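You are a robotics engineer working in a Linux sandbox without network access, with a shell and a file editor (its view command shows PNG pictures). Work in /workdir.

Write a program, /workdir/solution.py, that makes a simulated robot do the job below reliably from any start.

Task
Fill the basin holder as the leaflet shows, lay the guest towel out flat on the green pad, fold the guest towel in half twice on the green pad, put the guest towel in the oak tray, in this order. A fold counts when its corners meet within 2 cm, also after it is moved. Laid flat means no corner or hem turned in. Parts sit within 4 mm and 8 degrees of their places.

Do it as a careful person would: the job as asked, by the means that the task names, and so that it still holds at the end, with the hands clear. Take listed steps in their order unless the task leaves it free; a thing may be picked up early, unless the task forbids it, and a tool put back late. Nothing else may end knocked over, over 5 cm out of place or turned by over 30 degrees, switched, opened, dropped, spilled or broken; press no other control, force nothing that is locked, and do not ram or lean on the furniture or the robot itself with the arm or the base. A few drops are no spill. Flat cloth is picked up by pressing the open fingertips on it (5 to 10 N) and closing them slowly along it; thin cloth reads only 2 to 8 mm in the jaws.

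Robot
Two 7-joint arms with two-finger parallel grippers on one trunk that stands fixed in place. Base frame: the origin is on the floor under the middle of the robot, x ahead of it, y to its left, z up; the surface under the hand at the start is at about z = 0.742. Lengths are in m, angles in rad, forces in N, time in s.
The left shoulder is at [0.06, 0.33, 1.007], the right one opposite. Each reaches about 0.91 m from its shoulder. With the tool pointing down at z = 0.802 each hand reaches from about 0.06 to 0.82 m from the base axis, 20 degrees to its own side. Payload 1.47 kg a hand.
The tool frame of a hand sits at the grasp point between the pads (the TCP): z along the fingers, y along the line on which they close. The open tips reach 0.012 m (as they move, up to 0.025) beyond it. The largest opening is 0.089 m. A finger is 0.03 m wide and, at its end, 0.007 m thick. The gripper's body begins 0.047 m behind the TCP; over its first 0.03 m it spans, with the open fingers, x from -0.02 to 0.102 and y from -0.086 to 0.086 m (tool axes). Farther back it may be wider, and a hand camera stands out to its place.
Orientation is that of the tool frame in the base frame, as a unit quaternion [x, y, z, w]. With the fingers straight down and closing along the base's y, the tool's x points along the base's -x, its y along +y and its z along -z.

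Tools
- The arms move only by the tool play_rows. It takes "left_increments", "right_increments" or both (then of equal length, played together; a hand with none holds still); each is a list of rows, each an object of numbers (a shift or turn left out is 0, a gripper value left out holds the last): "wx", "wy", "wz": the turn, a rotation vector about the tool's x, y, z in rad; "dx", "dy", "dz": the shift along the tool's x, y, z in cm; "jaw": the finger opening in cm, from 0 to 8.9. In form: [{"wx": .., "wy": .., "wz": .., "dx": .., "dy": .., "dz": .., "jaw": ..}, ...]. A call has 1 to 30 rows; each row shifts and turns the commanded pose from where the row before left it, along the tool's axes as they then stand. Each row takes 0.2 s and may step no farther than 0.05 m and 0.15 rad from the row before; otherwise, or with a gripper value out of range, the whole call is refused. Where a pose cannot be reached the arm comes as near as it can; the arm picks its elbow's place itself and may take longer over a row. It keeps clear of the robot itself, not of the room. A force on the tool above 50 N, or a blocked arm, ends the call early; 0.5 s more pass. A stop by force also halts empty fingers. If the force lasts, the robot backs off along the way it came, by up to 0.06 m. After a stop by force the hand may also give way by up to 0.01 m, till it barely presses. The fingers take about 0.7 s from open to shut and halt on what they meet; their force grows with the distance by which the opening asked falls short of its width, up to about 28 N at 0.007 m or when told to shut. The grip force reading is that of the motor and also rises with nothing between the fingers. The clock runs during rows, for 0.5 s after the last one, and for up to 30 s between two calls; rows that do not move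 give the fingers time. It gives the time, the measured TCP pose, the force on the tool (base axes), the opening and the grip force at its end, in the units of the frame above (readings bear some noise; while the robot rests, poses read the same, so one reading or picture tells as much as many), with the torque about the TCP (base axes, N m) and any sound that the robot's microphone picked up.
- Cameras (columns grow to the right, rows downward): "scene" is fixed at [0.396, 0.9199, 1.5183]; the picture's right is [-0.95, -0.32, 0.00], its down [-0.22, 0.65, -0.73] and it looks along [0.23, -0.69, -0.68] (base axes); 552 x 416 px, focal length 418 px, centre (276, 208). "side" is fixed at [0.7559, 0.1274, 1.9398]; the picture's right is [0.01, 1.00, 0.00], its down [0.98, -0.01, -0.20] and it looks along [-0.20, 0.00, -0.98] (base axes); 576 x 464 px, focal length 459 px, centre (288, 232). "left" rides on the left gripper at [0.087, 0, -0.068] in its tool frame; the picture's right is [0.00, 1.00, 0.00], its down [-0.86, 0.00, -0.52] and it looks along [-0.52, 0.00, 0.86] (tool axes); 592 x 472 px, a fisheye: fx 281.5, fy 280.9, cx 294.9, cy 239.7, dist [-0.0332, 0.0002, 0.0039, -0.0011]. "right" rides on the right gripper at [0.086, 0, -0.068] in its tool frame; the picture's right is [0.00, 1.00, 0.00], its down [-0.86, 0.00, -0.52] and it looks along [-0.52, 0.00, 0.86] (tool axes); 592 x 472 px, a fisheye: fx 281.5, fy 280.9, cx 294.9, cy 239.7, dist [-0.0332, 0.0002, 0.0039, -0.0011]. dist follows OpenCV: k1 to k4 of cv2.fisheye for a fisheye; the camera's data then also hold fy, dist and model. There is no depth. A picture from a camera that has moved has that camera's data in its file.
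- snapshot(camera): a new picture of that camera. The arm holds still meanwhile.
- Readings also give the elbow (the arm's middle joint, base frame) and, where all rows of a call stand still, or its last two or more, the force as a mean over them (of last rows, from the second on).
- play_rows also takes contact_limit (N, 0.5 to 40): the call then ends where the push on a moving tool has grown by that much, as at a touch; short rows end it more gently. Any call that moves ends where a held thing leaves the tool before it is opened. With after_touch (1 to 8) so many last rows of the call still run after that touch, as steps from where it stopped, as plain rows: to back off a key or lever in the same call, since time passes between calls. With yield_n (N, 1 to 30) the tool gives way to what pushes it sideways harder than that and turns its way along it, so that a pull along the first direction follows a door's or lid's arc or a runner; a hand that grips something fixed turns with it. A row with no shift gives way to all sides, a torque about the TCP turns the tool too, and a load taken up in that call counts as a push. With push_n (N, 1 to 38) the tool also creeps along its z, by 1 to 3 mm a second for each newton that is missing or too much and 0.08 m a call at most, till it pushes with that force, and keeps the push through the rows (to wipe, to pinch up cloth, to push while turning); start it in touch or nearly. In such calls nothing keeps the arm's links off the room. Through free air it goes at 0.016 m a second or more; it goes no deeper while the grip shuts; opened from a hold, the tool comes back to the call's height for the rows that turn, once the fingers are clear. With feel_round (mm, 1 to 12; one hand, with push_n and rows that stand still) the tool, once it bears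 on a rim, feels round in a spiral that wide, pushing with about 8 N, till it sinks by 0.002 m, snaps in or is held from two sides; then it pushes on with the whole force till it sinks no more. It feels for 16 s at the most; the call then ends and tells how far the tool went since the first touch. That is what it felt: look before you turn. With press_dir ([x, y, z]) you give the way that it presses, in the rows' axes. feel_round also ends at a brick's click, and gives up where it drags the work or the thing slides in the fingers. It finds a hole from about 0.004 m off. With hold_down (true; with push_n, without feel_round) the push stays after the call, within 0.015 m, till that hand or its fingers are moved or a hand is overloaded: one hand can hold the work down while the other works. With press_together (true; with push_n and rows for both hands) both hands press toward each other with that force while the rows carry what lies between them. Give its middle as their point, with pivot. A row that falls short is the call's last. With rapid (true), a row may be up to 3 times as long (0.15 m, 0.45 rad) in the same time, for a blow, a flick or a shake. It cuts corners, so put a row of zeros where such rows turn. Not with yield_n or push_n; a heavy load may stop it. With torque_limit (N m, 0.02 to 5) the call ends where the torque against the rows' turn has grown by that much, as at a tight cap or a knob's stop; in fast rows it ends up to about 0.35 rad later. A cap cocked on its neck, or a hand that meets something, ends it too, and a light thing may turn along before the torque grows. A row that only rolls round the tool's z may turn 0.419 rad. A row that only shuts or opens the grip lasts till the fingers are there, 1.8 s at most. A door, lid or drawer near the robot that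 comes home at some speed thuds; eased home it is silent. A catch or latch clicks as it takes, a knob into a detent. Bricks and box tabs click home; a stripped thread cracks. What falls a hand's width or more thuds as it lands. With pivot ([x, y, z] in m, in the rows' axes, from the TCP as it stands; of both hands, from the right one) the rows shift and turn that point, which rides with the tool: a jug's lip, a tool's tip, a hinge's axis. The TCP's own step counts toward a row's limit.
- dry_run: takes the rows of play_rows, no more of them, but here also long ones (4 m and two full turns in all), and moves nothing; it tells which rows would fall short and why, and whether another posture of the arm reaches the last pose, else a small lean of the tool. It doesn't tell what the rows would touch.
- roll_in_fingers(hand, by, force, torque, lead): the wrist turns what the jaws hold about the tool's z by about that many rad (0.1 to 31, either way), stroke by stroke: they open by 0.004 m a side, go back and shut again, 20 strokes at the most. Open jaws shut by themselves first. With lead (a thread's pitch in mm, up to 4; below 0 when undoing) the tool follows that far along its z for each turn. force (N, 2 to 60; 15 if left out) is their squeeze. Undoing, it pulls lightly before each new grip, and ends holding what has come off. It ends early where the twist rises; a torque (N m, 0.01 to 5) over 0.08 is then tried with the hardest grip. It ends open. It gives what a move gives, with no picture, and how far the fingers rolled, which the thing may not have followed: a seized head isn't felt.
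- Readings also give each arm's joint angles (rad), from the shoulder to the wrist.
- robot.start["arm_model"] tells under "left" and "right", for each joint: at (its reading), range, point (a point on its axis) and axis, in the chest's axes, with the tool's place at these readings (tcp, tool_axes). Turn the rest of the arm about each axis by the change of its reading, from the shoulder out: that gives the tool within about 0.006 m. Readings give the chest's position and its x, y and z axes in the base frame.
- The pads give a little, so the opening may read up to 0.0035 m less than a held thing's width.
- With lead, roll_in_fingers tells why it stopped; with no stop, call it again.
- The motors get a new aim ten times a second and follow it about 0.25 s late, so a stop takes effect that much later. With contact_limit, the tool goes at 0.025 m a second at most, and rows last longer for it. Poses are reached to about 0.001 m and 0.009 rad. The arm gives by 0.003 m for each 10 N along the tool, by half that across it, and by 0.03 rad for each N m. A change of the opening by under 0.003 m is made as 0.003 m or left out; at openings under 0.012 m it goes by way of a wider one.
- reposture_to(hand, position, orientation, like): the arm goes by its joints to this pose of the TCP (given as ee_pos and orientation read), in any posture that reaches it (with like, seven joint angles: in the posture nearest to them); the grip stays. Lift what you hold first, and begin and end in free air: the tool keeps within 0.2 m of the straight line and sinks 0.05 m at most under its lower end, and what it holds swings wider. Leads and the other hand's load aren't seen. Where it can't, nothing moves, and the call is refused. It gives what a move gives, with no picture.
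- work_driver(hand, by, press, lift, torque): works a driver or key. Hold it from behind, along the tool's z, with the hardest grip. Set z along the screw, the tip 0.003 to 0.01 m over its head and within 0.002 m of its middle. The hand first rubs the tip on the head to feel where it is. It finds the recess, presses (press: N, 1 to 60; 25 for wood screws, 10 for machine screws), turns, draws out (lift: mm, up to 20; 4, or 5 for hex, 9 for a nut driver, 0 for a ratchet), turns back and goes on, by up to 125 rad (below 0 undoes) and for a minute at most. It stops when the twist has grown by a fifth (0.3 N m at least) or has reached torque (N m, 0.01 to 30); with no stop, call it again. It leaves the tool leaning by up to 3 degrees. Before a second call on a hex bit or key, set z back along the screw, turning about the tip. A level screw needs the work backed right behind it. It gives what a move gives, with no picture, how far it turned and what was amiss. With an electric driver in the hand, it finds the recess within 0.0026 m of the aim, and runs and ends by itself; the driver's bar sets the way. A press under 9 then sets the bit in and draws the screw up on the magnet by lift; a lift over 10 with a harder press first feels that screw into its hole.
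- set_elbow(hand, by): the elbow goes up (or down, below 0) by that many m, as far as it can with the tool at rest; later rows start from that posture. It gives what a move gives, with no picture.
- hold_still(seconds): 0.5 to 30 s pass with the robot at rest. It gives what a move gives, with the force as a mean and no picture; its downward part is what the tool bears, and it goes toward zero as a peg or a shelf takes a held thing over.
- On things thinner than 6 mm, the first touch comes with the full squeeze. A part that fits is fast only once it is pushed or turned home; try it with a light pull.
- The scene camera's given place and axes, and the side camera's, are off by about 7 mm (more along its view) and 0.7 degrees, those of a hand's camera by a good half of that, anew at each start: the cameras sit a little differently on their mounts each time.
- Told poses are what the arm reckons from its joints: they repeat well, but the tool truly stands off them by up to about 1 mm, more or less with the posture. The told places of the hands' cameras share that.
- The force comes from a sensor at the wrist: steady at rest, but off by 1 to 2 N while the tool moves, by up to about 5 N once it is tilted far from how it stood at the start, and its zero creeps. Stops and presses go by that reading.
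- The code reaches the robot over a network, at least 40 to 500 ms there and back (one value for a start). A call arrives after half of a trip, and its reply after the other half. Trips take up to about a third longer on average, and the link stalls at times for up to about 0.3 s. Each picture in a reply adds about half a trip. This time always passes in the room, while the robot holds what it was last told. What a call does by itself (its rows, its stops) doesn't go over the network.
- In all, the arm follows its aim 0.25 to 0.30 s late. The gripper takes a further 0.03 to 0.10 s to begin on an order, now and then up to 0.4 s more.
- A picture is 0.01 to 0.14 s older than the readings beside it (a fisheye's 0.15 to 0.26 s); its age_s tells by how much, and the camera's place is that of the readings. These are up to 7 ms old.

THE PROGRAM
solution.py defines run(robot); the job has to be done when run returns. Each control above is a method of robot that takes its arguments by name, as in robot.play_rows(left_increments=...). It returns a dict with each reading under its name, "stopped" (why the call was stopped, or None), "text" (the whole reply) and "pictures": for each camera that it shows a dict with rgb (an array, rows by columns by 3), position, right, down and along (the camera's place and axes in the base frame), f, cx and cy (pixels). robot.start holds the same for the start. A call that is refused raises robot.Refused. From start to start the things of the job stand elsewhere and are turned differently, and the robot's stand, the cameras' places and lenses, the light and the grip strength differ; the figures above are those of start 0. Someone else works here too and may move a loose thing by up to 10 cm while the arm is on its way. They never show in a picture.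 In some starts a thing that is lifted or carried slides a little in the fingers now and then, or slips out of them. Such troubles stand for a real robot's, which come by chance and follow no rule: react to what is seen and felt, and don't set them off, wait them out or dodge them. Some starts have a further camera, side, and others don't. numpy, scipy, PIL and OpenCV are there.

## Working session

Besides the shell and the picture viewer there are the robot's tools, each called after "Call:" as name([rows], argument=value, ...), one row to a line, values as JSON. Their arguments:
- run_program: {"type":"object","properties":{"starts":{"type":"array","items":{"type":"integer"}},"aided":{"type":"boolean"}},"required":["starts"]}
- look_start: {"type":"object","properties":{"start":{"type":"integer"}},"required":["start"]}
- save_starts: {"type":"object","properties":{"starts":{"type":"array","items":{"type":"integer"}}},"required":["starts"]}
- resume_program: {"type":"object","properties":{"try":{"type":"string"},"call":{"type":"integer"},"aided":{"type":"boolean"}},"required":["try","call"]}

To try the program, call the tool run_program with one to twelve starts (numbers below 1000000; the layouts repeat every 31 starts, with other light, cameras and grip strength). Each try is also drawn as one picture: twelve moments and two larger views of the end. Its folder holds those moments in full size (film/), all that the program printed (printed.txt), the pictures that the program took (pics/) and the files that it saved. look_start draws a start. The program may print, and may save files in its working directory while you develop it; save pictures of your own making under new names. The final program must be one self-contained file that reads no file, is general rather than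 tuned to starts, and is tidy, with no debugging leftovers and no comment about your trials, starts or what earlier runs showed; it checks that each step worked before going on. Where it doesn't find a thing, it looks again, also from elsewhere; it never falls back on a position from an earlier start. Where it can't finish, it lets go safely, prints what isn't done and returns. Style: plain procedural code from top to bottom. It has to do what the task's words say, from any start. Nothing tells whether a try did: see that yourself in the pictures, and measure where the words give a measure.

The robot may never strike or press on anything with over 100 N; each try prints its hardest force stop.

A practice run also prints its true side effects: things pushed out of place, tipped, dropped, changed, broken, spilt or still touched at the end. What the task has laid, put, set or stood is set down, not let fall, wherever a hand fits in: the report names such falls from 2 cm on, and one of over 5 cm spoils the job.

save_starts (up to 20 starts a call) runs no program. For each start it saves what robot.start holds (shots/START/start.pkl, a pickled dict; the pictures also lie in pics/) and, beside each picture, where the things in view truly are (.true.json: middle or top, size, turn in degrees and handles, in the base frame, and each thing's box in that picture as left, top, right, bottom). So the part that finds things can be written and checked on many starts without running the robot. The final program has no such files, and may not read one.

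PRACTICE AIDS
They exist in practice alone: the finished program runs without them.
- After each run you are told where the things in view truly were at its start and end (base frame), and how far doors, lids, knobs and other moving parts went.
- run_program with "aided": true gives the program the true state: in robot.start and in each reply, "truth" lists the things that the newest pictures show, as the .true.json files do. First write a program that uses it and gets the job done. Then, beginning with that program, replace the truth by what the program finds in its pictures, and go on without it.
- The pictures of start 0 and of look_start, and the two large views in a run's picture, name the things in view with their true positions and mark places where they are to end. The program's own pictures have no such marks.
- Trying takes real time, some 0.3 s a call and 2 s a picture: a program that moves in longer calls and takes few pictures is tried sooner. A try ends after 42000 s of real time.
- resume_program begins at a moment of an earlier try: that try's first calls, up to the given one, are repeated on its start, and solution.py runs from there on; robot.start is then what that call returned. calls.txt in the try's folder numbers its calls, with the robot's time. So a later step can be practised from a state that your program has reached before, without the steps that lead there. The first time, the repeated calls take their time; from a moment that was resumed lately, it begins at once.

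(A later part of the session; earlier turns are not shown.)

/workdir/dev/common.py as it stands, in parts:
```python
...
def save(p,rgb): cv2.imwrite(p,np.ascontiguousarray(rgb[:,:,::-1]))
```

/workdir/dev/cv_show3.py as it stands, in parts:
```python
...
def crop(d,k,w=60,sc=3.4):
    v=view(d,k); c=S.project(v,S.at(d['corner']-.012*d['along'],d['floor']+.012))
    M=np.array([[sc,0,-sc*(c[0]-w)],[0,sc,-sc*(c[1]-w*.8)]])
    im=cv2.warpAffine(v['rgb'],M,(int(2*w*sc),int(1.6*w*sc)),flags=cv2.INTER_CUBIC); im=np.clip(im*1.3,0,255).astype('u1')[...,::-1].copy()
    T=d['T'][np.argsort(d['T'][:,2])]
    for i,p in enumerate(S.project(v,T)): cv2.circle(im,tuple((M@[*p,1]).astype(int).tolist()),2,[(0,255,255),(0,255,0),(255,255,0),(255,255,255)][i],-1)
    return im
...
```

Call:
run_program(starts=[383,386,373,396,395,391,378,384,375,400,392,402])

```text
start 383: the program ran to its end; ended at 536 s after 289 calls; force stops 0; side effects: none; picture: runs/031_start383/film.png
truly, at the start (base frame, m): basin holder middle [0.504, 0.355, 0.755], turned -174.0 degrees; toothbrush tube middle [0.718, 0.491, 0.79], turned -90.0 degrees; tooth beaker middle [0.518, 0.509, 0.783], turned 89.0 degrees; mouthwash bottle middle [0.617, 0.542, 0.782], turned -160.0 degrees; hand cream bottle middle [0.449, 0.498, 0.782], turned 148.0 degrees; wrapped soap middle [0.672, 0.343, 0.762], turned 22.0 degrees; guest towel middle [0.594, 0.036, 0.765], its own corners [[0.483, 0.002, 0.745], [0.587, -0.043, 0.745], [0.739, -0.046, 0.745], [0.503, 0.016, 0.791]], 25% lying open; green pad top [0.578, 0.05, 0.742], turned -90.0 degrees; towel tray top [0.538, -0.34, 0.746], turned -90.0 degrees; oak tray middle [0.538, -0.34, 0.754], turned -90.0 degrees
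truly, at the end (base frame, m): basin holder middle [0.504, 0.354, 0.755], turned -179.0 degrees; toothbrush tube middle [0.608, 0.355, 0.798], turned 161.0 degrees; tooth beaker middle [0.557, 0.354, 0.791], turned 68.0 degrees; mouthwash bottle middle [0.502, 0.353, 0.789], turned -174.0 degrees; hand cream bottle middle [0.453, 0.353, 0.789], turned 119.0 degrees; wrapped soap middle [0.407, 0.352, 0.77], turned 1.0 degrees; guest towel middle [0.537, -0.343, 0.757], its own corners [[0.652, -0.291, 0.753], [0.642, -0.29, 0.749], [0.635, -0.282, 0.768], [0.651, -0.287, 0.758]], 27% lying open; green pad top [0.578, 0.05, 0.742], turned -90.0 degrees; towel tray top [0.538, -0.34, 0.746], turned -90.0 degrees; oak tray middle [0.538, -0.34, 0.754], turned -90.0 degrees
The towel is not right yet, as a pinch caught no cloth
All done.

start 386: the program ran to its end; ended at 480 s after 249 calls; force stops 0; side effects: none; picture: runs/031_start386/film.png
truly, at the start (base frame, m): basin holder middle [0.524, 0.283, 0.756], turned 17.0 degrees; toothbrush tube middle [0.599, 0.434, 0.79], turned -110.0 degrees; tooth beaker middle [0.443, 0.404, 0.783], turned -18.0 degrees; mouthwash bottle middle [0.721, 0.471, 0.782], turned 160.0 degrees; hand cream bottle middle [0.548, 0.451, 0.782], turned 150.0 degrees; wrapped soap middle [0.749, 0.351, 0.762], turned 179.0 degrees; guest towel middle [0.67, -0.005, 0.764], its own corners [[0.558, -0.018, 0.745], [0.662, -0.081, 0.746], [0.81, -0.112, 0.745], [0.582, -0.01, 0.805]], 26% lying open; green pad top [0.628, 0.0, 0.742], turned -90.0 degrees; towel tray top [0.588, -0.39, 0.746], turned -90.0 degrees; oak tray middle [0.588, -0.39, 0.754], turned -90.0 degrees
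truly, at the end (base frame, m): basin holder middle [0.523, 0.306, 0.756], turned 18.0 degrees; toothbrush tube middle [0.425, 0.275, 0.8], turned -139.0 degrees; tooth beaker middle [0.474, 0.291, 0.792], turned -47.0 degrees; mouthwash bottle middle [0.526, 0.307, 0.791], turned 162.0 degrees; hand cream bottle middle [0.571, 0.323, 0.79], turned 136.0 degrees; wrapped soap middle [0.614, 0.336, 0.771], turned 18.0 degrees; guest towel middle [0.583, -0.394, 0.758], its own corners [[0.688, -0.333, 0.749], [0.692, -0.332, 0.755], [0.699, -0.342, 0.759], [0.684, -0.335, 0.766]], 27% lying open; green pad top [0.628, 0.0, 0.742], turned -90.0 degrees; towel tray top [0.588, -0.39, 0.746], turned -90.0 degrees; oak tray middle [0.588, -0.39, 0.754], turned -90.0 degrees
All done.

start 373: the program ran to its end; ended at 504 s after 280 calls; force stops 0; side effects: none; picture: runs/031_start373/film.png
truly, at the start (base frame, m): basin holder middle [0.629, 0.32, 0.755], turned 174.0 degrees; toothbrush tube middle [0.857, 0.38, 0.79], turned -126.0 degrees; tooth beaker middle [0.556, 0.471, 0.783], turned -85.0 degrees; mouthwash bottle middle [0.7, 0.47, 0.782], turned -135.0 degrees; hand cream bottle middle [0.475, 0.45, 0.782], turned -165.0 degrees; wrapped soap middle [0.637, 0.478, 0.762], turned 85.0 degrees; guest towel middle [0.626, -0.018, 0.764], its own corners [[0.511, -0.042, 0.745], [0.615, -0.096, 0.745], [0.759, -0.117, 0.745], [0.531, -0.034, 0.787]], 26% lying open; green pad top [0.678, 0.0, 0.742], turned -90.0 degrees; towel tray top [0.638, -0.39, 0.746], turned -90.0 degrees
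truly, at the end (base frame, m): basin holder middle [0.629, 0.314, 0.755], turned 170.0 degrees; toothbrush tube middle [0.731, 0.296, 0.798], turned -41.0 degrees; tooth beaker middle [0.68, 0.305, 0.791], turned -87.0 degrees; mouthwash bottle middle [0.627, 0.315, 0.789], turned -167.0 degrees; hand cream bottle middle [0.58, 0.324, 0.789], turned -179.0 degrees; wrapped soap middle [0.534, 0.332, 0.77], turned -11.0 degrees; guest towel middle [0.631, -0.396, 0.758], its own corners [[0.738, -0.354, 0.754], [0.737, -0.34, 0.749], [0.737, -0.341, 0.765], [0.749, -0.339, 0.754]], 26% lying open; green pad top [0.678, 0.0, 0.742], turned -90.0 degrees; towel tray top [0.638, -0.39, 0.746], turned -90.0 degrees; oak tray middle [0.638, -0.39, 0.754], turned -90.0 degrees
Trying again, as the fingers missed the tooth beaker
Trying again, as a pinch caught no cloth
All done.

start 396: the program ran to its end; ended at 966 s after 504 calls; force stops 0; side effects: none; picture: runs/031_start396/film.png
truly, at the start (base frame, m): basin holder middle [0.374, 0.202, 0.756], turned -84.0 degrees; toothbrush tube middle [0.619, 0.286, 0.79], turned -59.0 degrees; tooth beaker middle [0.412, 0.405, 0.783], turned 154.0 degrees; mouthwash bottle middle [0.623, 0.231, 0.782], turned -73.0 degrees; hand cream bottle middle [0.466, 0.283, 0.782], turned -95.0 degrees; wrapped soap middle [0.688, 0.286, 0.762], turned -60.0 degrees; guest towel middle [0.539, -0.164, 0.764], its own corners [[0.427, -0.14, 0.745], [0.513, -0.236, 0.745], [0.67, -0.287, 0.745], [0.446, -0.165, 0.8]], 27% lying open; green pad top [0.528, -0.1, 0.742], turned -90.0 degrees; towel tray top [0.488, -0.49, 0.746], turned -90.0 degrees; oak tray middle [0.488, -0.49, 0.754], turned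 -90.0 degrees
truly, at the end (base frame, m): basin holder middle [0.374, 0.203, 0.756], turned -84.0 degrees; toothbrush tube middle [0.363, 0.305, 0.798], turned -135.0 degrees; tooth beaker middle [0.368, 0.254, 0.791], turned 92.0 degrees; mouthwash bottle middle [0.374, 0.2, 0.791], turned -149.0 degrees; hand cream bottle middle [0.379, 0.153, 0.792], turned -20.0 degrees; wrapped soap middle [0.383, 0.107, 0.773], turned 95.0 degrees; guest towel middle [0.485, -0.494, 0.758], its own corners [[0.591, -0.436, 0.749], [0.595, -0.441, 0.753], [0.599, -0.438, 0.758], [0.584, -0.434, 0.767]], 27% lying open; green pad top [0.528, -0.1, 0.742], turned -90.0 degrees; towel tray top [0.488, -0.49, 0.746], turned -90.0 degrees; oak tray middle [0.488, -0.49, 0.754], turned -90.0 degrees
Trying again, as a pinch caught no cloth
The towel is not right yet, as the folded towel's corners are 0.018 m apart
The towel is not right yet, as a turned corner props the folded towel open
All done.

start 395: the program ran to its end; ended at 1058 s after 549 calls; force stops 0; side effects: none; picture: runs/031_start395/film.png
truly, at the start (base frame, m): basin holder middle [0.744, 0.213, 0.757], turned -122.0 degrees; toothbrush tube middle [0.757, 0.409, 0.79], turned -102.0 degrees; tooth beaker middle [0.524, 0.329, 0.783], turned -84.0 degrees; mouthwash bottle middle [0.617, 0.431, 0.782], turned 108.0 degrees; hand cream bottle middle [0.522, 0.416, 0.782], turned 158.0 degrees; wrapped soap middle [0.676, 0.39, 0.762], turned -154.0 degrees; guest towel middle [0.674, -0.084, 0.764], its own corners [[0.568, -0.053, 0.745], [0.645, -0.155, 0.746], [0.786, -0.215, 0.745], [0.586, -0.071, 0.809]], 27% lying open; green pad top [0.678, -0.05, 0.742], turned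 -90.0 degrees; towel tray top [0.638, -0.44, 0.746], turned -90.0 degrees; oak tray middle [0.638, -0.44, 0.754], turned -90.0 degrees
truly, at the end (base frame, m): basin holder middle [0.743, 0.213, 0.757], turned -125.0 degrees; toothbrush tube middle [0.802, 0.298, 0.799], turned -105.0 degrees; tooth beaker middle [0.772, 0.256, 0.792], turned -72.0 degrees; mouthwash bottle middle [0.741, 0.211, 0.791], turned -27.0 degrees; hand cream bottle middle [0.714, 0.172, 0.792], turned 173.0 degrees; wrapped soap middle [0.688, 0.134, 0.774], turned 56.0 degrees; guest towel middle [0.638, -0.441, 0.758], its own corners [[0.751, -0.386, 0.76], [0.744, -0.388, 0.766], [0.744, -0.39, 0.749], [0.75, -0.389, 0.754]], 27% lying open; green pad top [0.678, -0.05, 0.742], turned -90.0 degrees; towel tray top [0.638, -0.44, 0.746], turned -90.0 degrees; oak tray middle [0.638, -0.44, 0.754], turned -90.0 degrees
Trying again, as the tooth beaker is not seen in its socket
Trying again, as a move was cut short: stopped in row 6 (left hand): the held thing left the tool; the commanded pose is now the measured one
The towel is not right yet, as the folded towel's corners are 0.018 m apart
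Trying again, as the towel shows no side corner
The towel is not right yet, as the folded towel's corners are 0.026 m apart
All done.

start 391: the program ran to its end; ended at 492 s after 266 calls; force stops 0; side effects: none; picture: runs/031_start391/film.png
truly, at the start (base frame, m): basin holder middle [0.633, 0.42, 0.755], turned 95.0 degrees; toothbrush tube middle [0.669, 0.208, 0.79], turned -112.0 degrees; tooth beaker middle [0.462, 0.416, 0.783], turned 83.0 degrees; mouthwash bottle middle [0.781, 0.233, 0.782], turned -68.0 degrees; hand cream bottle middle [0.616, 0.199, 0.782], turned -146.0 degrees; wrapped soap middle [0.724, 0.232, 0.762], turned 175.0 degrees; guest towel middle [0.604, -0.027, 0.764], its own corners [[0.491, -0.037, 0.745], [0.589, -0.102, 0.745], [0.704, -0.155, 0.745], [0.519, -0.04, 0.809]], 26% lying open; green pad top [0.628, -0.1, 0.742], turned -90.0 degrees; towel tray top [0.588, -0.49, 0.746], turned -90.0 degrees; basin set leaflet middle [0.958, 0.437, 0.873], turned -90.0 degrees
truly, at the end (base frame, m): basin holder middle [0.631, 0.422, 0.755], turned 94.0 degrees; toothbrush tube middle [0.638, 0.319, 0.798], turned -83.0 degrees; tooth beaker middle [0.634, 0.37, 0.791], turned 128.0 degrees; mouthwash bottle middle [0.631, 0.424, 0.789], turned 37.0 degrees; hand cream bottle middle [0.628, 0.471, 0.789], turned 169.0 degrees; wrapped soap middle [0.624, 0.518, 0.77], turned 93.0 degrees; guest towel middle [0.584, -0.493, 0.758], its own corners [[0.687, -0.428, 0.749], [0.693, -0.437, 0.754], [0.695, -0.436, 0.76], [0.682, -0.433, 0.767]], 26% lying open; green pad top [0.628, -0.1, 0.742], turned -90.0 degrees; towel tray top [0.588, -0.49, 0.746], turned -90.0 degrees; oak tray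 middle [0.588, -0.49, 0.754], turned -90.0 degrees
Trying again, as the mouthwash bottle slid down in the fingers
All done.

start 378: the program ran to its end; ended at 484 s after 270 calls; force stops 0; side effects: none; picture: runs/031_start378/film.png
truly, at the start (base frame, m): basin holder middle [0.558, 0.221, 0.757], turned -41.0 degrees; toothbrush tube middle [0.802, 0.235, 0.79], turned -85.0 degrees; tooth beaker middle [0.379, 0.26, 0.783], turned 114.0 degrees; mouthwash bottle middle [0.653, 0.433, 0.782], turned -161.0 degrees; hand cream bottle middle [0.381, 0.414, 0.782], turned -19.0 degrees; wrapped soap middle [0.749, 0.311, 0.762], turned -42.0 degrees; guest towel middle [0.584, -0.06, 0.764], its own corners [[0.476, -0.083, 0.745], [0.576, -0.137, 0.746], [0.728, -0.145, 0.745], [0.489, -0.077, 0.795]], 26% lying open; green pad top [0.578, -0.05, 0.742], turned -90.0 degrees; towel tray top [0.538, -0.44, 0.746], turned -90.0 degrees; oak tray middle [0.538, -0.44, 0.754], turned -90.0 degrees
truly, at the end (base frame, m): basin holder middle [0.557, 0.222, 0.757], turned -41.0 degrees; toothbrush tube middle [0.481, 0.291, 0.799], turned -85.0 degrees; tooth beaker middle [0.519, 0.257, 0.792], turned 127.0 degrees; mouthwash bottle middle [0.559, 0.221, 0.791], turned 141.0 degrees; hand cream bottle middle [0.596, 0.189, 0.792], turned -49.0 degrees; wrapped soap middle [0.629, 0.159, 0.773], turned 138.0 degrees; guest towel middle [0.532, -0.448, 0.757], its own corners [[0.632, -0.382, 0.749], [0.633, -0.381, 0.755], [0.643, -0.385, 0.758], [0.631, -0.385, 0.769]], 26% lying open; green pad top [0.578, -0.05, 0.742], turned -90.0 degrees; towel tray top [0.538, -0.44, 0.746], turned -90.0 degrees; oak tray middle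 [0.538, -0.44, 0.754], turned -90.0 degrees
All done.

start 384: the program ran to its end; ended at 760 s after 349 calls; force stops 0; side effects: none; picture: runs/031_start384/film.png
truly, at the start (base frame, m): basin holder middle [0.549, 0.236, 0.757], turned 132.0 degrees; toothbrush tube middle [0.695, 0.258, 0.79], turned -83.0 degrees; tooth beaker middle [0.483, 0.469, 0.783], turned 72.0 degrees; mouthwash bottle middle [0.766, 0.441, 0.782], turned 124.0 degrees; hand cream bottle middle [0.614, 0.451, 0.782], turned 138.0 degrees; wrapped soap middle [0.79, 0.297, 0.762], turned -175.0 degrees; guest towel middle [0.655, -0.099, 0.764], its own corners [[0.549, -0.135, 0.745], [0.646, -0.173, 0.745], [0.799, -0.183, 0.745], [0.56, -0.123, 0.788]], 27% lying open; green pad top [0.628, -0.05, 0.742], turned -90.0 degrees; towel tray top [0.588, -0.44, 0.746], turned -90.0 degrees
truly, at the end (base frame, m): basin holder middle [0.55, 0.235, 0.757], turned 132.0 degrees; toothbrush tube middle [0.619, 0.16, 0.801], turned -37.0 degrees; tooth beaker middle [0.585, 0.197, 0.793], turned 41.0 degrees; mouthwash bottle middle [0.549, 0.238, 0.791], turned 63.0 degrees; hand cream bottle middle [0.516, 0.272, 0.791], turned 93.0 degrees; wrapped soap middle [0.485, 0.307, 0.771], turned 132.0 degrees; guest towel middle [0.581, -0.444, 0.758], its own corners [[0.685, -0.382, 0.749], [0.69, -0.382, 0.755], [0.691, -0.39, 0.76], [0.683, -0.385, 0.766]], 26% lying open; green pad top [0.628, -0.05, 0.742], turned -90.0 degrees; towel tray top [0.588, -0.44, 0.746], turned -90.0 degrees; oak tray middle [0.588, -0.44, 0.754], turned -90.0 degrees
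All done.

start 375: the program ran to its end; ended at 751 s after 359 calls; force stops 0; side effects: none; picture: runs/031_start375/film.png
truly, at the start (base frame, m): basin holder middle [0.633, 0.54, 0.755], turned -75.0 degrees; toothbrush tube middle [0.74, 0.346, 0.79], turned -95.0 degrees; tooth beaker middle [0.805, 0.383, 0.783], turned -81.0 degrees; mouthwash bottle middle [0.481, 0.598, 0.782], turned -58.0 degrees; hand cream bottle middle [0.492, 0.515, 0.782], turned 172.0 degrees; wrapped soap middle [0.494, 0.384, 0.762], turned 156.0 degrees; guest towel middle [0.576, 0.003, 0.764], its own corners [[0.483, -0.06, 0.745], [0.587, -0.07, 0.749], [0.727, -0.05, 0.749], [0.512, -0.042, 0.802]], 26% lying open; green pad top [0.628, 0.05, 0.742], turned -90.0 degrees; towel tray top [0.588, -0.34, 0.746], turned -90.0 degrees; oak tray middle [0.588, -0.34, 0.754], turned -90.0 degrees
truly, at the end (base frame, m): basin holder middle [0.631, 0.539, 0.755], turned -75.0 degrees; toothbrush tube middle [0.605, 0.639, 0.798], turned -81.0 degrees; tooth beaker middle [0.618, 0.589, 0.791], turned 116.0 degrees; mouthwash bottle middle [0.632, 0.538, 0.789], turned -48.0 degrees; hand cream bottle middle [0.644, 0.49, 0.789], turned -127.0 degrees; wrapped soap middle [0.655, 0.447, 0.77], turned -75.0 degrees; guest towel middle [0.585, -0.346, 0.758], its own corners [[0.689, -0.284, 0.749], [0.694, -0.286, 0.754], [0.694, -0.287, 0.76], [0.683, -0.283, 0.766]], 26% lying open; green pad top [0.628, 0.05, 0.742], turned -90.0 degrees; towel tray top [0.588, -0.34, 0.746], turned -90.0 degrees; oak tray middle [0.588, -0.34, 0.754], turned -90.0 degrees
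Trying again, as a move was cut short: stopped in row 4 (left hand): the held thing left the tool; the commanded pose is now the measured one
Trying again, as there is no way to grip the tooth beaker
Trying again, as a move was cut short: stopped in row 9 (left hand): the held thing left the tool; the commanded pose is now the measured one
All done.

start 400: the program ran to its end; ended at 544 s after 281 calls; force stops 0; side effects: none; picture: runs/031_start400/film.png
truly, at the start (base frame, m): basin holder middle [0.594, 0.263, 0.757], turned 2.0 degrees; toothbrush tube middle [0.765, 0.382, 0.79], turned -62.0 degrees; tooth beaker middle [0.597, 0.392, 0.783], turned 86.0 degrees; mouthwash bottle middle [0.691, 0.517, 0.782], turned 107.0 degrees; hand cream bottle middle [0.399, 0.45, 0.782], turned -131.0 degrees; wrapped soap middle [0.514, 0.435, 0.762], turned -77.0 degrees; guest towel middle [0.677, -0.045, 0.763], its own corners [[0.567, -0.005, 0.745], [0.629, -0.107, 0.745], [0.755, -0.201, 0.749], [0.58, -0.023, 0.78]], 27% lying open; green pad top [0.628, 0.0, 0.742], turned -90.0 degrees; towel tray top [0.588, -0.39, 0.746], turned -90.0 degrees
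truly, at the end (base frame, m): basin holder middle [0.594, 0.277, 0.756], turned 3.0 degrees; toothbrush tube middle [0.491, 0.272, 0.799], turned -78.0 degrees; tooth beaker middle [0.542, 0.276, 0.792], turned 70.0 degrees; mouthwash bottle middle [0.597, 0.278, 0.791], turned 99.0 degrees; hand cream bottle middle [0.645, 0.281, 0.791], turned -160.0 degrees; wrapped soap middle [0.689, 0.282, 0.772], turned -177.0 degrees; guest towel middle [0.584, -0.395, 0.758], its own corners [[0.687, -0.33, 0.749], [0.692, -0.335, 0.753], [0.693, -0.334, 0.758], [0.684, -0.333, 0.767]], 26% lying open; green pad top [0.628, 0.0, 0.742], turned -90.0 degrees; towel tray top [0.588, -0.39, 0.746], turned -90.0 degrees; oak tray middle [0.588, -0.39, 0.754], turned -90.0 degrees
Trying again, as the wrapped soap is no longer where it was
Trying again, as the wrapped soap is no longer where it was
Trying again, as the wrapped soap is no longer where it was
All done.

start 392: the program ran to its end; ended at 2311 s after 1110 calls; force stops 0; side effects: none; picture: runs/031_start392/film.png
truly, at the start (base frame, m): basin holder middle [0.598, 0.315, 0.757], turned 15.0 degrees; toothbrush tube middle [0.638, 0.453, 0.79], turned -104.0 degrees; tooth beaker middle [0.692, 0.595, 0.783], turned 15.0 degrees; mouthwash bottle middle [0.517, 0.599, 0.782], turned -99.0 degrees; hand cream bottle middle [0.561, 0.465, 0.782], turned 51.0 degrees; wrapped soap middle [0.71, 0.483, 0.762], turned 104.0 degrees; guest towel middle [0.72, 0.039, 0.766], its own corners [[0.606, 0.024, 0.745], [0.708, -0.039, 0.746], [0.875, -0.02, 0.752], [0.627, 0.03, 0.809]], 23% lying open; green pad top [0.678, 0.05, 0.742], turned -90.0 degrees; towel tray top [0.638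, -0.34, 0.746], turned -90.0 degrees; oak tray middle [0.638, -0.34, 0.754], turned -90.0 degrees
truly, at the end (base frame, m): basin holder middle [0.597, 0.318, 0.757], turned 16.0 degrees; toothbrush tube middle [0.499, 0.29, 0.8], turned -117.0 degrees; tooth beaker middle [0.548, 0.305, 0.793], turned -13.0 degrees; mouthwash bottle middle [0.6, 0.321, 0.791], turned -111.0 degrees; hand cream bottle middle [0.646, 0.334, 0.791], turned 38.0 degrees; wrapped soap middle [0.69, 0.346, 0.772], turned -163.0 degrees; guest towel middle [0.634, -0.33, 0.757], its own corners [[0.747, -0.28, 0.754], [0.739, -0.276, 0.749], [0.735, -0.278, 0.766], [0.752, -0.273, 0.76]], 27% lying open; green pad top [0.678, 0.05, 0.742], turned -90.0 degrees; towel tray top [0.638, -0.34, 0.746], turned -90.0 degrees; oak tray middle [0.638, -0.34, 0.754], turned -90.0 degrees
Trying again, as the holder is no longer where it was
The towel is not right yet, as the folded towel's corners are 0.022 m apart
Trying again, as the towel's top layer could not be pinched
Trying again, as a move was cut short: stopped in row 8 (right hand): the held thing left the tool; the commanded pose is now the measured one
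The towel is not right yet, as the folded towel measures 0.441 by 0.157 m
The towel is not right yet, as the folded towel's corners are 0.019 m apart
Trying again, as a move was cut short: stopped in row 5 (right hand): the held thing left the tool; the commanded pose is now the measured one
The towel is not right yet, as the folded towel's corners are 0.022 m apart
Trying again, as the towel's top layer could not be pinched
Trying again, as the towel's top layer could not be pinched
Trying again, as the towel's top layer could not be pinched
Trying again, as a move was cut short: stopped in row 4 (right hand): the held thing left the tool; the commanded pose is now the measured one
The towel is not right yet, as the folded towel does not show all its layers
All done.

start 402: the program ran to its end; ended at 1599 s after 655 calls; force stops 0; side effects: none; picture: runs/031_start402/film.png
truly, at the start (base frame, m): basin holder middle [0.605, 0.271, 0.757], turned -83.0 degrees; toothbrush tube middle [0.734, 0.407, 0.79], turned -104.0 degrees; tooth beaker middle [0.477, 0.481, 0.783], turned -72.0 degrees; mouthwash bottle middle [0.716, 0.458, 0.782], turned 43.0 degrees; hand cream bottle middle [0.439, 0.334, 0.782], turned -77.0 degrees; wrapped soap middle [0.716, 0.349, 0.762], turned -58.0 degrees; guest towel middle [0.588, -0.029, 0.762], its own corners [[0.482, -0.019, 0.745], [0.566, -0.093, 0.745], [0.716, -0.153, 0.745], [0.499, -0.037, 0.803]], 28% lying open; green pad top [0.628, 0.0, 0.742], turned -90.0 degrees; towel tray top [0.588, -0.39, 0.746], turned -90.0 degrees; oak tray middle [0.588, -0.39, 0.754], turned -90.0 degrees
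truly, at the end (base frame, m): basin holder middle [0.605, 0.272, 0.757], turned -98.0 degrees; toothbrush tube middle [0.619, 0.375, 0.798], turned -61.0 degrees; tooth beaker middle [0.612, 0.324, 0.792], turned -142.0 degrees; mouthwash bottle middle [0.605, 0.27, 0.791], turned -59.0 degrees; hand cream bottle middle [0.598, 0.223, 0.792], turned -17.0 degrees; wrapped soap middle [0.593, 0.177, 0.774], turned -98.0 degrees; guest towel middle [0.589, -0.396, 0.759], its own corners [[0.69, -0.327, 0.764], [0.69, -0.323, 0.753], [0.682, -0.334, 0.754], [0.683, -0.329, 0.749]], 26% lying open; green pad top [0.628, 0.0, 0.742], turned -90.0 degrees; towel tray top [0.588, -0.39, 0.746], turned -90.0 degrees; oak tray middle [0.588, -0.39, 0.754], turned -90.0 degrees
Trying again, as the mouthwash bottle is not seen in its socket
Trying again, as a pinch caught no cloth
The towel is not right yet, as the folded towel's corners are 0.021 m apart
All done.
```

```bash
cd /workdir && cmp solution.py dev/final_v3.txt && echo same; cat dev/judge.py; head -5 dev/r028.txt; ls runs | grep 031; ls runs/031_start383
```

```text
same
import numpy as np,sys
SO=[-.1028,-.0518,.0021,.05,.0962]; H=[.044,.0365,.0355,.0355,.0165]
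def judge(n,h0,h,parts,soap_yaw,corners):
    a=np.radians(h[3]); u=np.array([np.cos(a),np.sin(a)])
    off=[np.linalg.norm(np.r_[np.array(p[:2])-(np.array(h[:2])+s*u),p[2]-h[2]-z]) for p,s,z in zip(parts,SO,H)]
    c=np.array(corners); m=np.linalg.norm(c[:,None,:2]-c[None,:,:2],axis=-1).max()
    print(n,'parts off mm',np.round(1000*np.array(off),1),'soap deg',(soap_yaw-h[3]+90)%180-90,'| holder moved %.0f mm %d deg'%(1000*np.hypot(h[0]-h0[0],h[1]-h0[1]),(h[3]-h0[2]+180)%360-180),'| corners %.1f mm'%(1000*m))
exec(open(sys.argv[1]).read())
judge(361,(.598,.315,15),(.599,.315,.757,17),[(.501,.287,.8),(.549,.302,.793),(.601,.317,.791),(.647,.331,.791),(.691,.344,.772)],-164,[[0.739,-0.266,0.749],[0.748,-0.265,0.755],[0.75,-0.269,0.76],[0.738,-0.264,0.767]])
judge(364,(.744,.213,-122),(.743,.213,.757,-121),[(.795,.302,.799),(.769,.258,.792),(.742,.211,.791),(.718,.171,.792),(.693,.131,.774)],-121,[[0.739,-0.407,0.749],[0.741,-0.407,0.754],[0.748,-0.389,0.75],[0.735,-0.403,0.767]])
judge(342,(.63,.32,174),(.631,.32,.755,173),[(.733,.307,.798),(.683,.314,.791),(.629,.32,.789),(.581,.326,.789),(.535,.333,.77)],-8,[[0.732,-0.327,0.749],[0.736,-0.326,0.755],[0.743,-0.332,0.759],[0.73,-0.328,0.766]])
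judge(350,(.5,.264,123),(.471,.23,.757,142),[(.552,.168,.8),(.512,.199,.793),(.469,.232,.791),(.431,.262,.791),(.395,.29,.772)],-38,[[0.586,-0.332,0.749],[0.593,-0.335,0.753],[0.594,-0.338,0.759],[0.582,-0.334,0.769]])
judge(349,(.449,.217,0),(.449,.216,.755,0),[(.346,.216,.798),(.398,.216,.791),(.451,.215,.789),(.499,.216,.789),(.545,.216,.77)],0,[[0.582,-0.433,0.765],[0.599,-0.438,0.758],[0.591,-0.447,0.755],[0.591,-0.44,0.749]])
031_start373
031_start375
031_start378
031_start383
031_start384
031_start386
031_start391
031_start392
031_start395
031_start396
031_start400
031_start402
calls.txt
film
film.png
pics
printed.txt
solution.py
```

```bash
cd /workdir && cat > dev/r031.txt <<'EOF'
judge(383,(.504,.355,-174),(.504,.354,.755,-179),[(.608,.355,.798),(.557,.354,.791),(.502,.353,.789),(.453,.353,.789),(.407,.352,.77)],1,[[0.652, -0.291, 0.753], [0.642, -0.29, 0.749], [0.635, -0.282, 0.768], [0.651, -0.287, 0.758]])
judge(386,(.524,.283,17),(.523,.306,.756,18),[(.425,.275,.8),(.474,.291,.792),(.526,.307,.791),(.571,.323,.79),(.614,.336,.771)],18,[[0.688, -0.333, 0.749], [0.692, -0.332, 0.755], [0.699, -0.342, 0.759], [0.684, -0.335, 0.766]])
judge(373,(.629,.32,174),(.629,.314,.755,170),[(.731,.296,.798),(.68,.305,.791),(.627,.315,.789),(.58,.324,.789),(.534,.332,.77)],-11,[[0.738, -0.354, 0.754], [0.737, -0.34, 0.749], [0.737, -0.341, 0.765], [0.749, -0.339, 0.754]])
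judge(396,(.374,.202,-84),(.374,.203,.756,-84),[(.363,.305,.798),(.368,.254,.791),(.374,.2,.791),(.379,.153,.792),(.383,.107,.773)],95,[[0.591, -0.436, 0.749], [0.595, -0.441, 0.753], [0.599, -0.438, 0.758], [0.584, -0.434, 0.767]])
judge(395,(.744,.213,-122),(.743,.213,.757,-125),[(.802,.298,.799),(.772,.256,.792),(.741,.211,.791),(.714,.172,.792),(.688,.134,.774)],56,[[0.751, -0.386, 0.76], [0.744, -0.388, 0.766], [0.744, -0.39, 0.749], [0.75, -0.389, 0.754]])
judge(391,(.633,.42,95),(.631,.422,.755,94),[(.638,.319,.798),(.634,.37,.791),(.631,.424,.789),(.628,.471,.789),(.624,.518,.77)],93,[[0.687, -0.428, 0.749], [0.693, -0.437, 0.754], [0.695, -0.436, 0.76], [0.682, -0.433, 0.767]])
judge(378,(.558,.221,-41),(.557,.222,.757,-41),[(.481,.291,.799),(.519,.257,.792),(.559,.221,.791),(.596,.189,.792),(.629,.159,.773)],138,[[0.632, -0.382, 0.749], [0.633, -0.381, 0.755], [0.643, -0.385, 0.758], [0.631, -0.385, 0.769]])
judge(384,(.549,.236,132),(.55,.235,.757,132),[(.619,.16,.801),(.585,.197,.793),(.549,.238,.791),(.516,.272,.791),(.485,.307,.771)],132,[[0.685, -0.382, 0.749], [0.69, -0.382, 0.755], [0.691, -0.39, 0.76], [0.683, -0.385, 0.766]])
judge(375,(.633,.54,-75),(.631,.539,.755,-75),[(.605,.639,.798),(.618,.589,.791),(.632,.538,.789),(.644,.49,.789),(.655,.447,.77)],-75,[[0.689, -0.284, 0.749], [0.694, -0.286, 0.754], [0.694, -0.287, 0.76], [0.683, -0.283, 0.766]])
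judge(400,(.594,.263,2),(.594,.277,.756,3),[(.491,.272,.799),(.542,.276,.792),(.597,.278,.791),(.645,.281,.791),(.689,.282,.772)],-177,[[0.687, -0.33, 0.749], [0.692, -0.335, 0.753], [0.693, -0.334, 0.758], [0.684, -0.333, 0.767]])
judge(392,(.598,.315,15),(.597,.318,.757,16),[(.499,.29,.8),(.548,.305,.793),(.6,.321,.791),(.646,.334,.791),(.69,.346,.772)],-163,[[0.747, -0.28, 0.754], [0.739, -0.276, 0.749], [0.735, -0.278, 0.766], [0.752, -0.273, 0.76]])
judge(402,(.605,.271,-83),(.605,.272,.757,-98),[(.619,.375,.798),(.612,.324,.792),(.605,.27,.791),(.598,.223,.792),(.593,.177,.774)],-98,[[0.69, -0.327, 0.764], [0.69, -0.323, 0.753], [0.682, -0.334, 0.754], [0.683, -0.329, 0.749]])
EOF
python3 dev/judge.py dev/r031.txt
python3 - <<'EOF'
import numpy as np
def judge(n,h0,h,p,s,c):
    c=np.array(c); print(n,'3D %.1f'%(1000*np.linalg.norm(c[:,None]-c[None],axis=-1).max()))
exec(open('/workdir/dev/r031.txt').read())
EOF
for d in runs/031_*; do echo $d; cmp $d/solution.py solution.py; done; ls runs/031_start392/film
```

```text
383 parts off mm [1.8 1.6 1.8 1.8 1.7] soap deg 0 | holder moved 1 mm -5 deg | corners 19.2 mm
386 parts off mm [0.8 1.2 1.2 2.2 1.6] soap deg 0 | holder moved 23 mm 1 deg | corners 16.6 mm
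373 parts off mm [1.3 0.5 1.6 2.  2. ] soap deg -1 | holder moved 6 mm -4 deg | corners 18.6 mm
396 parts off mm [2.  1.7 1.1 0.6 1.2] soap deg -1 | holder moved 1 mm 0 deg | corners 15.5 mm
395 parts off mm [2.2 1.8 1.7 0.6 0.6] soap deg 1 | holder moved 1 mm -3 deg | corners 8.1 mm
391 parts off mm [1.1 0.9 1.5 1.8 1.5] soap deg -1 | holder moved 3 mm -1 deg | corners 13.3 mm
378 parts off mm [3.  2.1 1.6 1.4 0.8] soap deg -1 | holder moved 1 mm 0 deg | corners 12.0 mm
384 parts off mm [1.4 0.8 2.1 1.6 2.6] soap deg 0 | holder moved 1 mm 0 deg | corners 10.0 mm
375 parts off mm [1.4 0.6 1.9 1.7 2. ] soap deg 0 | holder moved 2 mm 0 deg | corners 11.7 mm
400 parts off mm [1.1 1.8 1.4 1.8 1.2] soap deg 0 | holder moved 14 mm 1 deg | corners 9.1 mm
392 parts off mm [1.3 1.6 3.  2.8 2.2] soap deg 1 | holder moved 3 mm 1 deg | corners 17.7 mm
402 parts off mm [3.2 1.7 1.5 0.7 1.5] soap deg 0 | holder moved 1 mm -15 deg | corners 13.6 mm
383 3D 24.4
386 3D 18.0
373 3D 18.6
396 3D 19.4
395 3D 17.1
391 3D 19.3
378 3D 20.2
384 3D 17.4
375 3D 18.1
400 3D 18.5
392 3D 18.7
402 3D 16.7
runs/031_start373
runs/031_start375
runs/031_start378
runs/031_start383
runs/031_start384
runs/031_start386
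runs/031_start391
runs/031_start392
runs/031_start395
runs/031_start396
runs/031_start400
runs/031_start402
00_0s.png
01_52s.png
02_126s.png
03_205s.png
04_318s.png
05_499s.png
06_769s.png
07_950s.png
08_1174s.png
09_1448s.png
10_1982s.png
11_2311s.png
```

View /workdir/runs/031_start392/film.png

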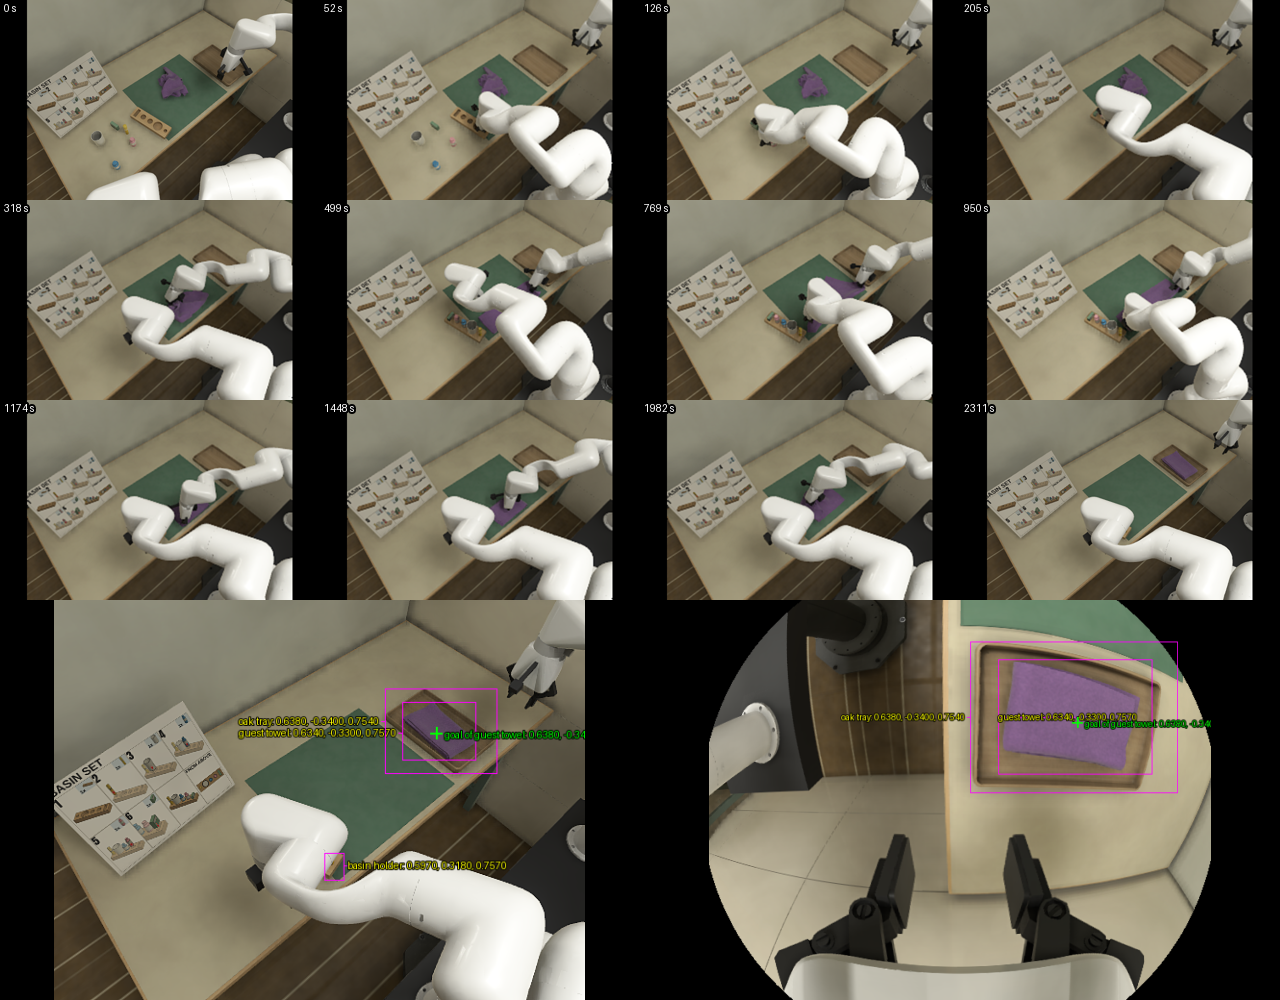

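```bash
cd /workdir && cat dev/mont.py | head -30; cat dev/stages.py | head -50; cat dev/t_slips.py | head -40; head -20 runs/031_start375/calls.txt; ls runs/031_start375/pics | head -20; ls runs/031_start375/pics | wc -l
```

```text
import sys, cv2, numpy as np
def mont(files, out, cols=3, scale=1.0, labels=None):
    ims=[]
    for i,f in enumerate(files):
        im=cv2.imread(f) if isinstance(f,str) else f
        if im is None: im=np.zeros((100,100,3),np.uint8)
        im=cv2.resize(im,None,fx=scale,fy=scale,interpolation=cv2.INTER_AREA if scale<1 else cv2.INTER_CUBIC)
        lab=labels[i] if labels else (f[-34:] if isinstance(f,str) else str(i))
        cv2.putText(im,str(lab),(4,14),0,0.45,(0,0,255),1)
        ims.append(im)
    h=max(i.shape[0] for i in ims); w=max(i.shape[1] for i in ims)
    rows=(len(ims)+cols-1)//cols
    M=np.zeros((rows*h,cols*w,3),np.uint8)
    for k,im in enumerate(ims):
        M[k//cols*h:k//cols*h+im.shape[0],k%cols*w:k%cols*w+im.shape[1]]=im
    cv2.imwrite(out,M)
if __name__=='__main__':
    mont(sys.argv[4:],sys.argv[1],int(sys.argv[2]),float(sys.argv[3]))
# stages.py RUN a b: last flat, fold1, fold2 (left survey views), pad corner, tray, tray corner of each start
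import sys,glob,json,cv2,numpy as np
rows=[]
for d in sorted(glob.glob(f'/workdir/runs/{sys.argv[1]}_start*'))[int(sys.argv[2]):int(sys.argv[3])]:
    F=sorted(glob.glob(d+'/pics/*.png'),key=lambda f:int(f.split('/')[-1].split('_')[0]))
    J=[json.load(open(f[:-3]+'json')) for f in F]
    low=[i for i,(f,j) in enumerate(zip(F,J)) if f.endswith('right.png') and j['position'][2]<.87 and i>5]
    pad,tray=low[-2:]
    L=[i for i in range(pad) if F[i].endswith('left.png')]
    pick=[L[-4],L[-4]+1,L[-3],L[-1],pad,tray-1,tray]
    ims=[]
    for k,i in enumerate(pick):
        im=cv2.imread(F[i]); im=np.clip(im*1.2,0,255).astype('u1')
        im=im[0:330,110:480] if k not in(4,6) else im[60:280,170:417]
        ims.append(cv2.resize(im,(222,198),interpolation=cv2.INTER_AREA))
    cv2.putText(ims[0],d[-3:],(2,14),0,.55,(255,255,255),2); rows.append(np.hstack(ims))
cv2.imwrite('/tmp/m.png',np.vstack(rows))
# pictures of stock-taking after mishaps in the unaided runs
import sys,glob,json,numpy as np,cv2
sys.path.insert(0,'/workdir/dev'); from mont import mont
ims=[];labs=[]
for r in sys.argv[2:]:
    d='/workdir/runs/'+r
    L=sorted(glob.glob(d+'/pics/*_left.json'),key=lambda f:int(f.split('/')[-1].split('_')[0]))
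    R=sorted(int(f.split('/')[-1].split('_')[0]) for f in glob.glob(d+'/pics/*_right.json'))
    first_towel=[n for n in R if n>20][0] if [n for n in R if n>20] else 999
    k=0
    for f in L:
        n=int(f.split('/')[-1].split('_')[0]); j=json.load(open(f)); p=np.array(j['position'])
        if 20<n<first_towel and np.linalg.norm(p-REF)<.01 if (REF:=np.array(json.load(open(L[4]))['position'])) is not None else 0:
            ims.append(cv2.imread(f[:-5]+'.png')[60:460,60:540]); labs.append(f'{r} {n}')
mont(ims,sys.argv[1],6,.66,labs); print(len(ims))
1 3.8 s reposture_to
2 7.7 s reposture_to
3 9.7 s play_rows
4 10.1 s snapshot
5 10.6 s snapshot
6 14.1 s play_rows
7 14.5 s snapshot
8 15.0 s snapshot
9 18.1 s play_rows
10 21.7 s play_rows
11 22.1 s snapshot
12 24.8 s play_rows
13 25.1 s snapshot
14 28.5 s play_rows
15 28.8 s snapshot
16 38.7 s play_rows
17 39.0 s snapshot
18 40.5 s play_rows
19 41.8 s play_rows
20 44.3 s play_rows
000_left.json
000_left.png
000_right.json
000_right.png
000_scene.json
000_scene.png
000_side.json
000_side.png
005_left.json
005_left.png
006_right.json
006_right.png
009_left.json
009_left.png
010_right.json
010_right.png
014_left.json
014_left.png
016_left.json
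016_left.png
168
```

```bash
cd /workdir && python3 - <<'EOF'
from PIL import Image, ImageDraw
S=[383,386,373,396,395,391,378,384,375,400,392,402]
W=Image.new('RGB',(4*420,3*340))
for i,s in enumerate(S):
    im=Image.open(f'runs/031_start{s}/film.png').crop((700,600,1220,1000)).resize((420,323))
    W.paste(im,((i%4)*420,(i//4)*340+15)); ImageDraw.Draw(W).text(((i%4)*420+5,(i//4)*340+2),str(s),fill='yellow')
W.save('v/end031.png')
EOF
```

```text
(no output)
```

View /workdir/v/end031.png

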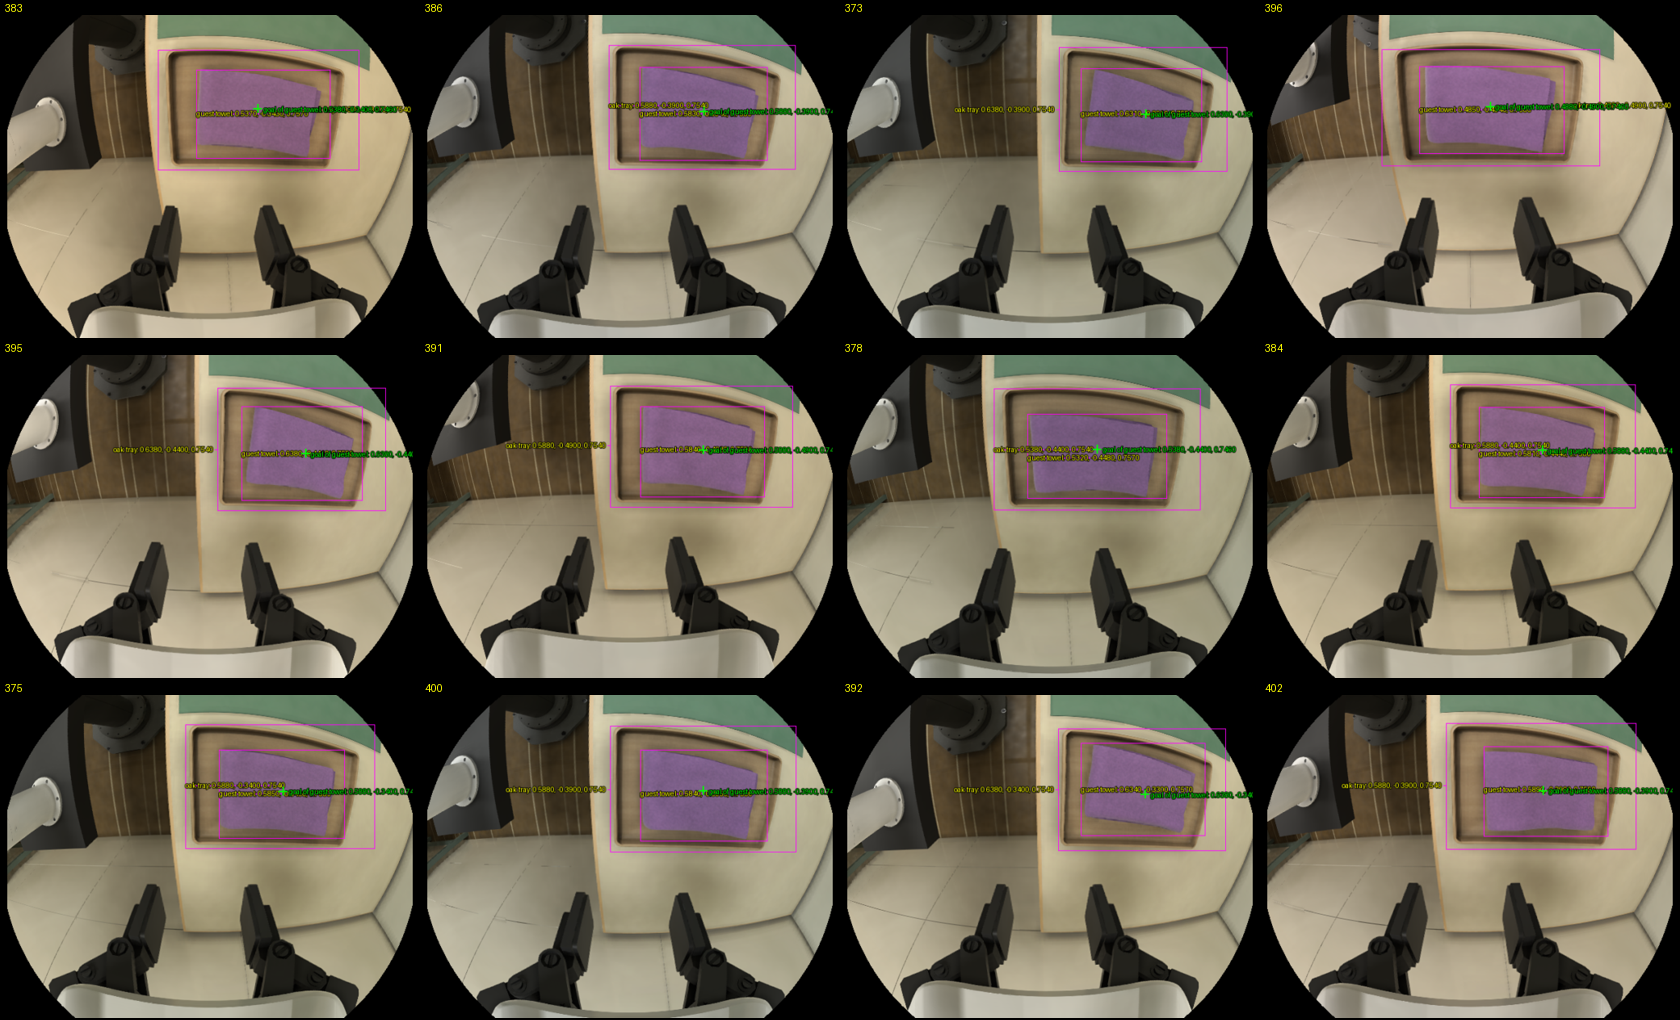

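```bash
cd /workdir && python3 dev/stages.py 031 0 6 && cp /tmp/m.png v/st031a.png && python3 dev/stages.py 031 6 12 && cp /tmp/m.png v/st031b.png; python3 dev/t_slips.py v/slips031.png 031_start375 031_start395 031_start400 031_start402 031_start392 031_start373 031_start391 031_start384
```

```text
30
```

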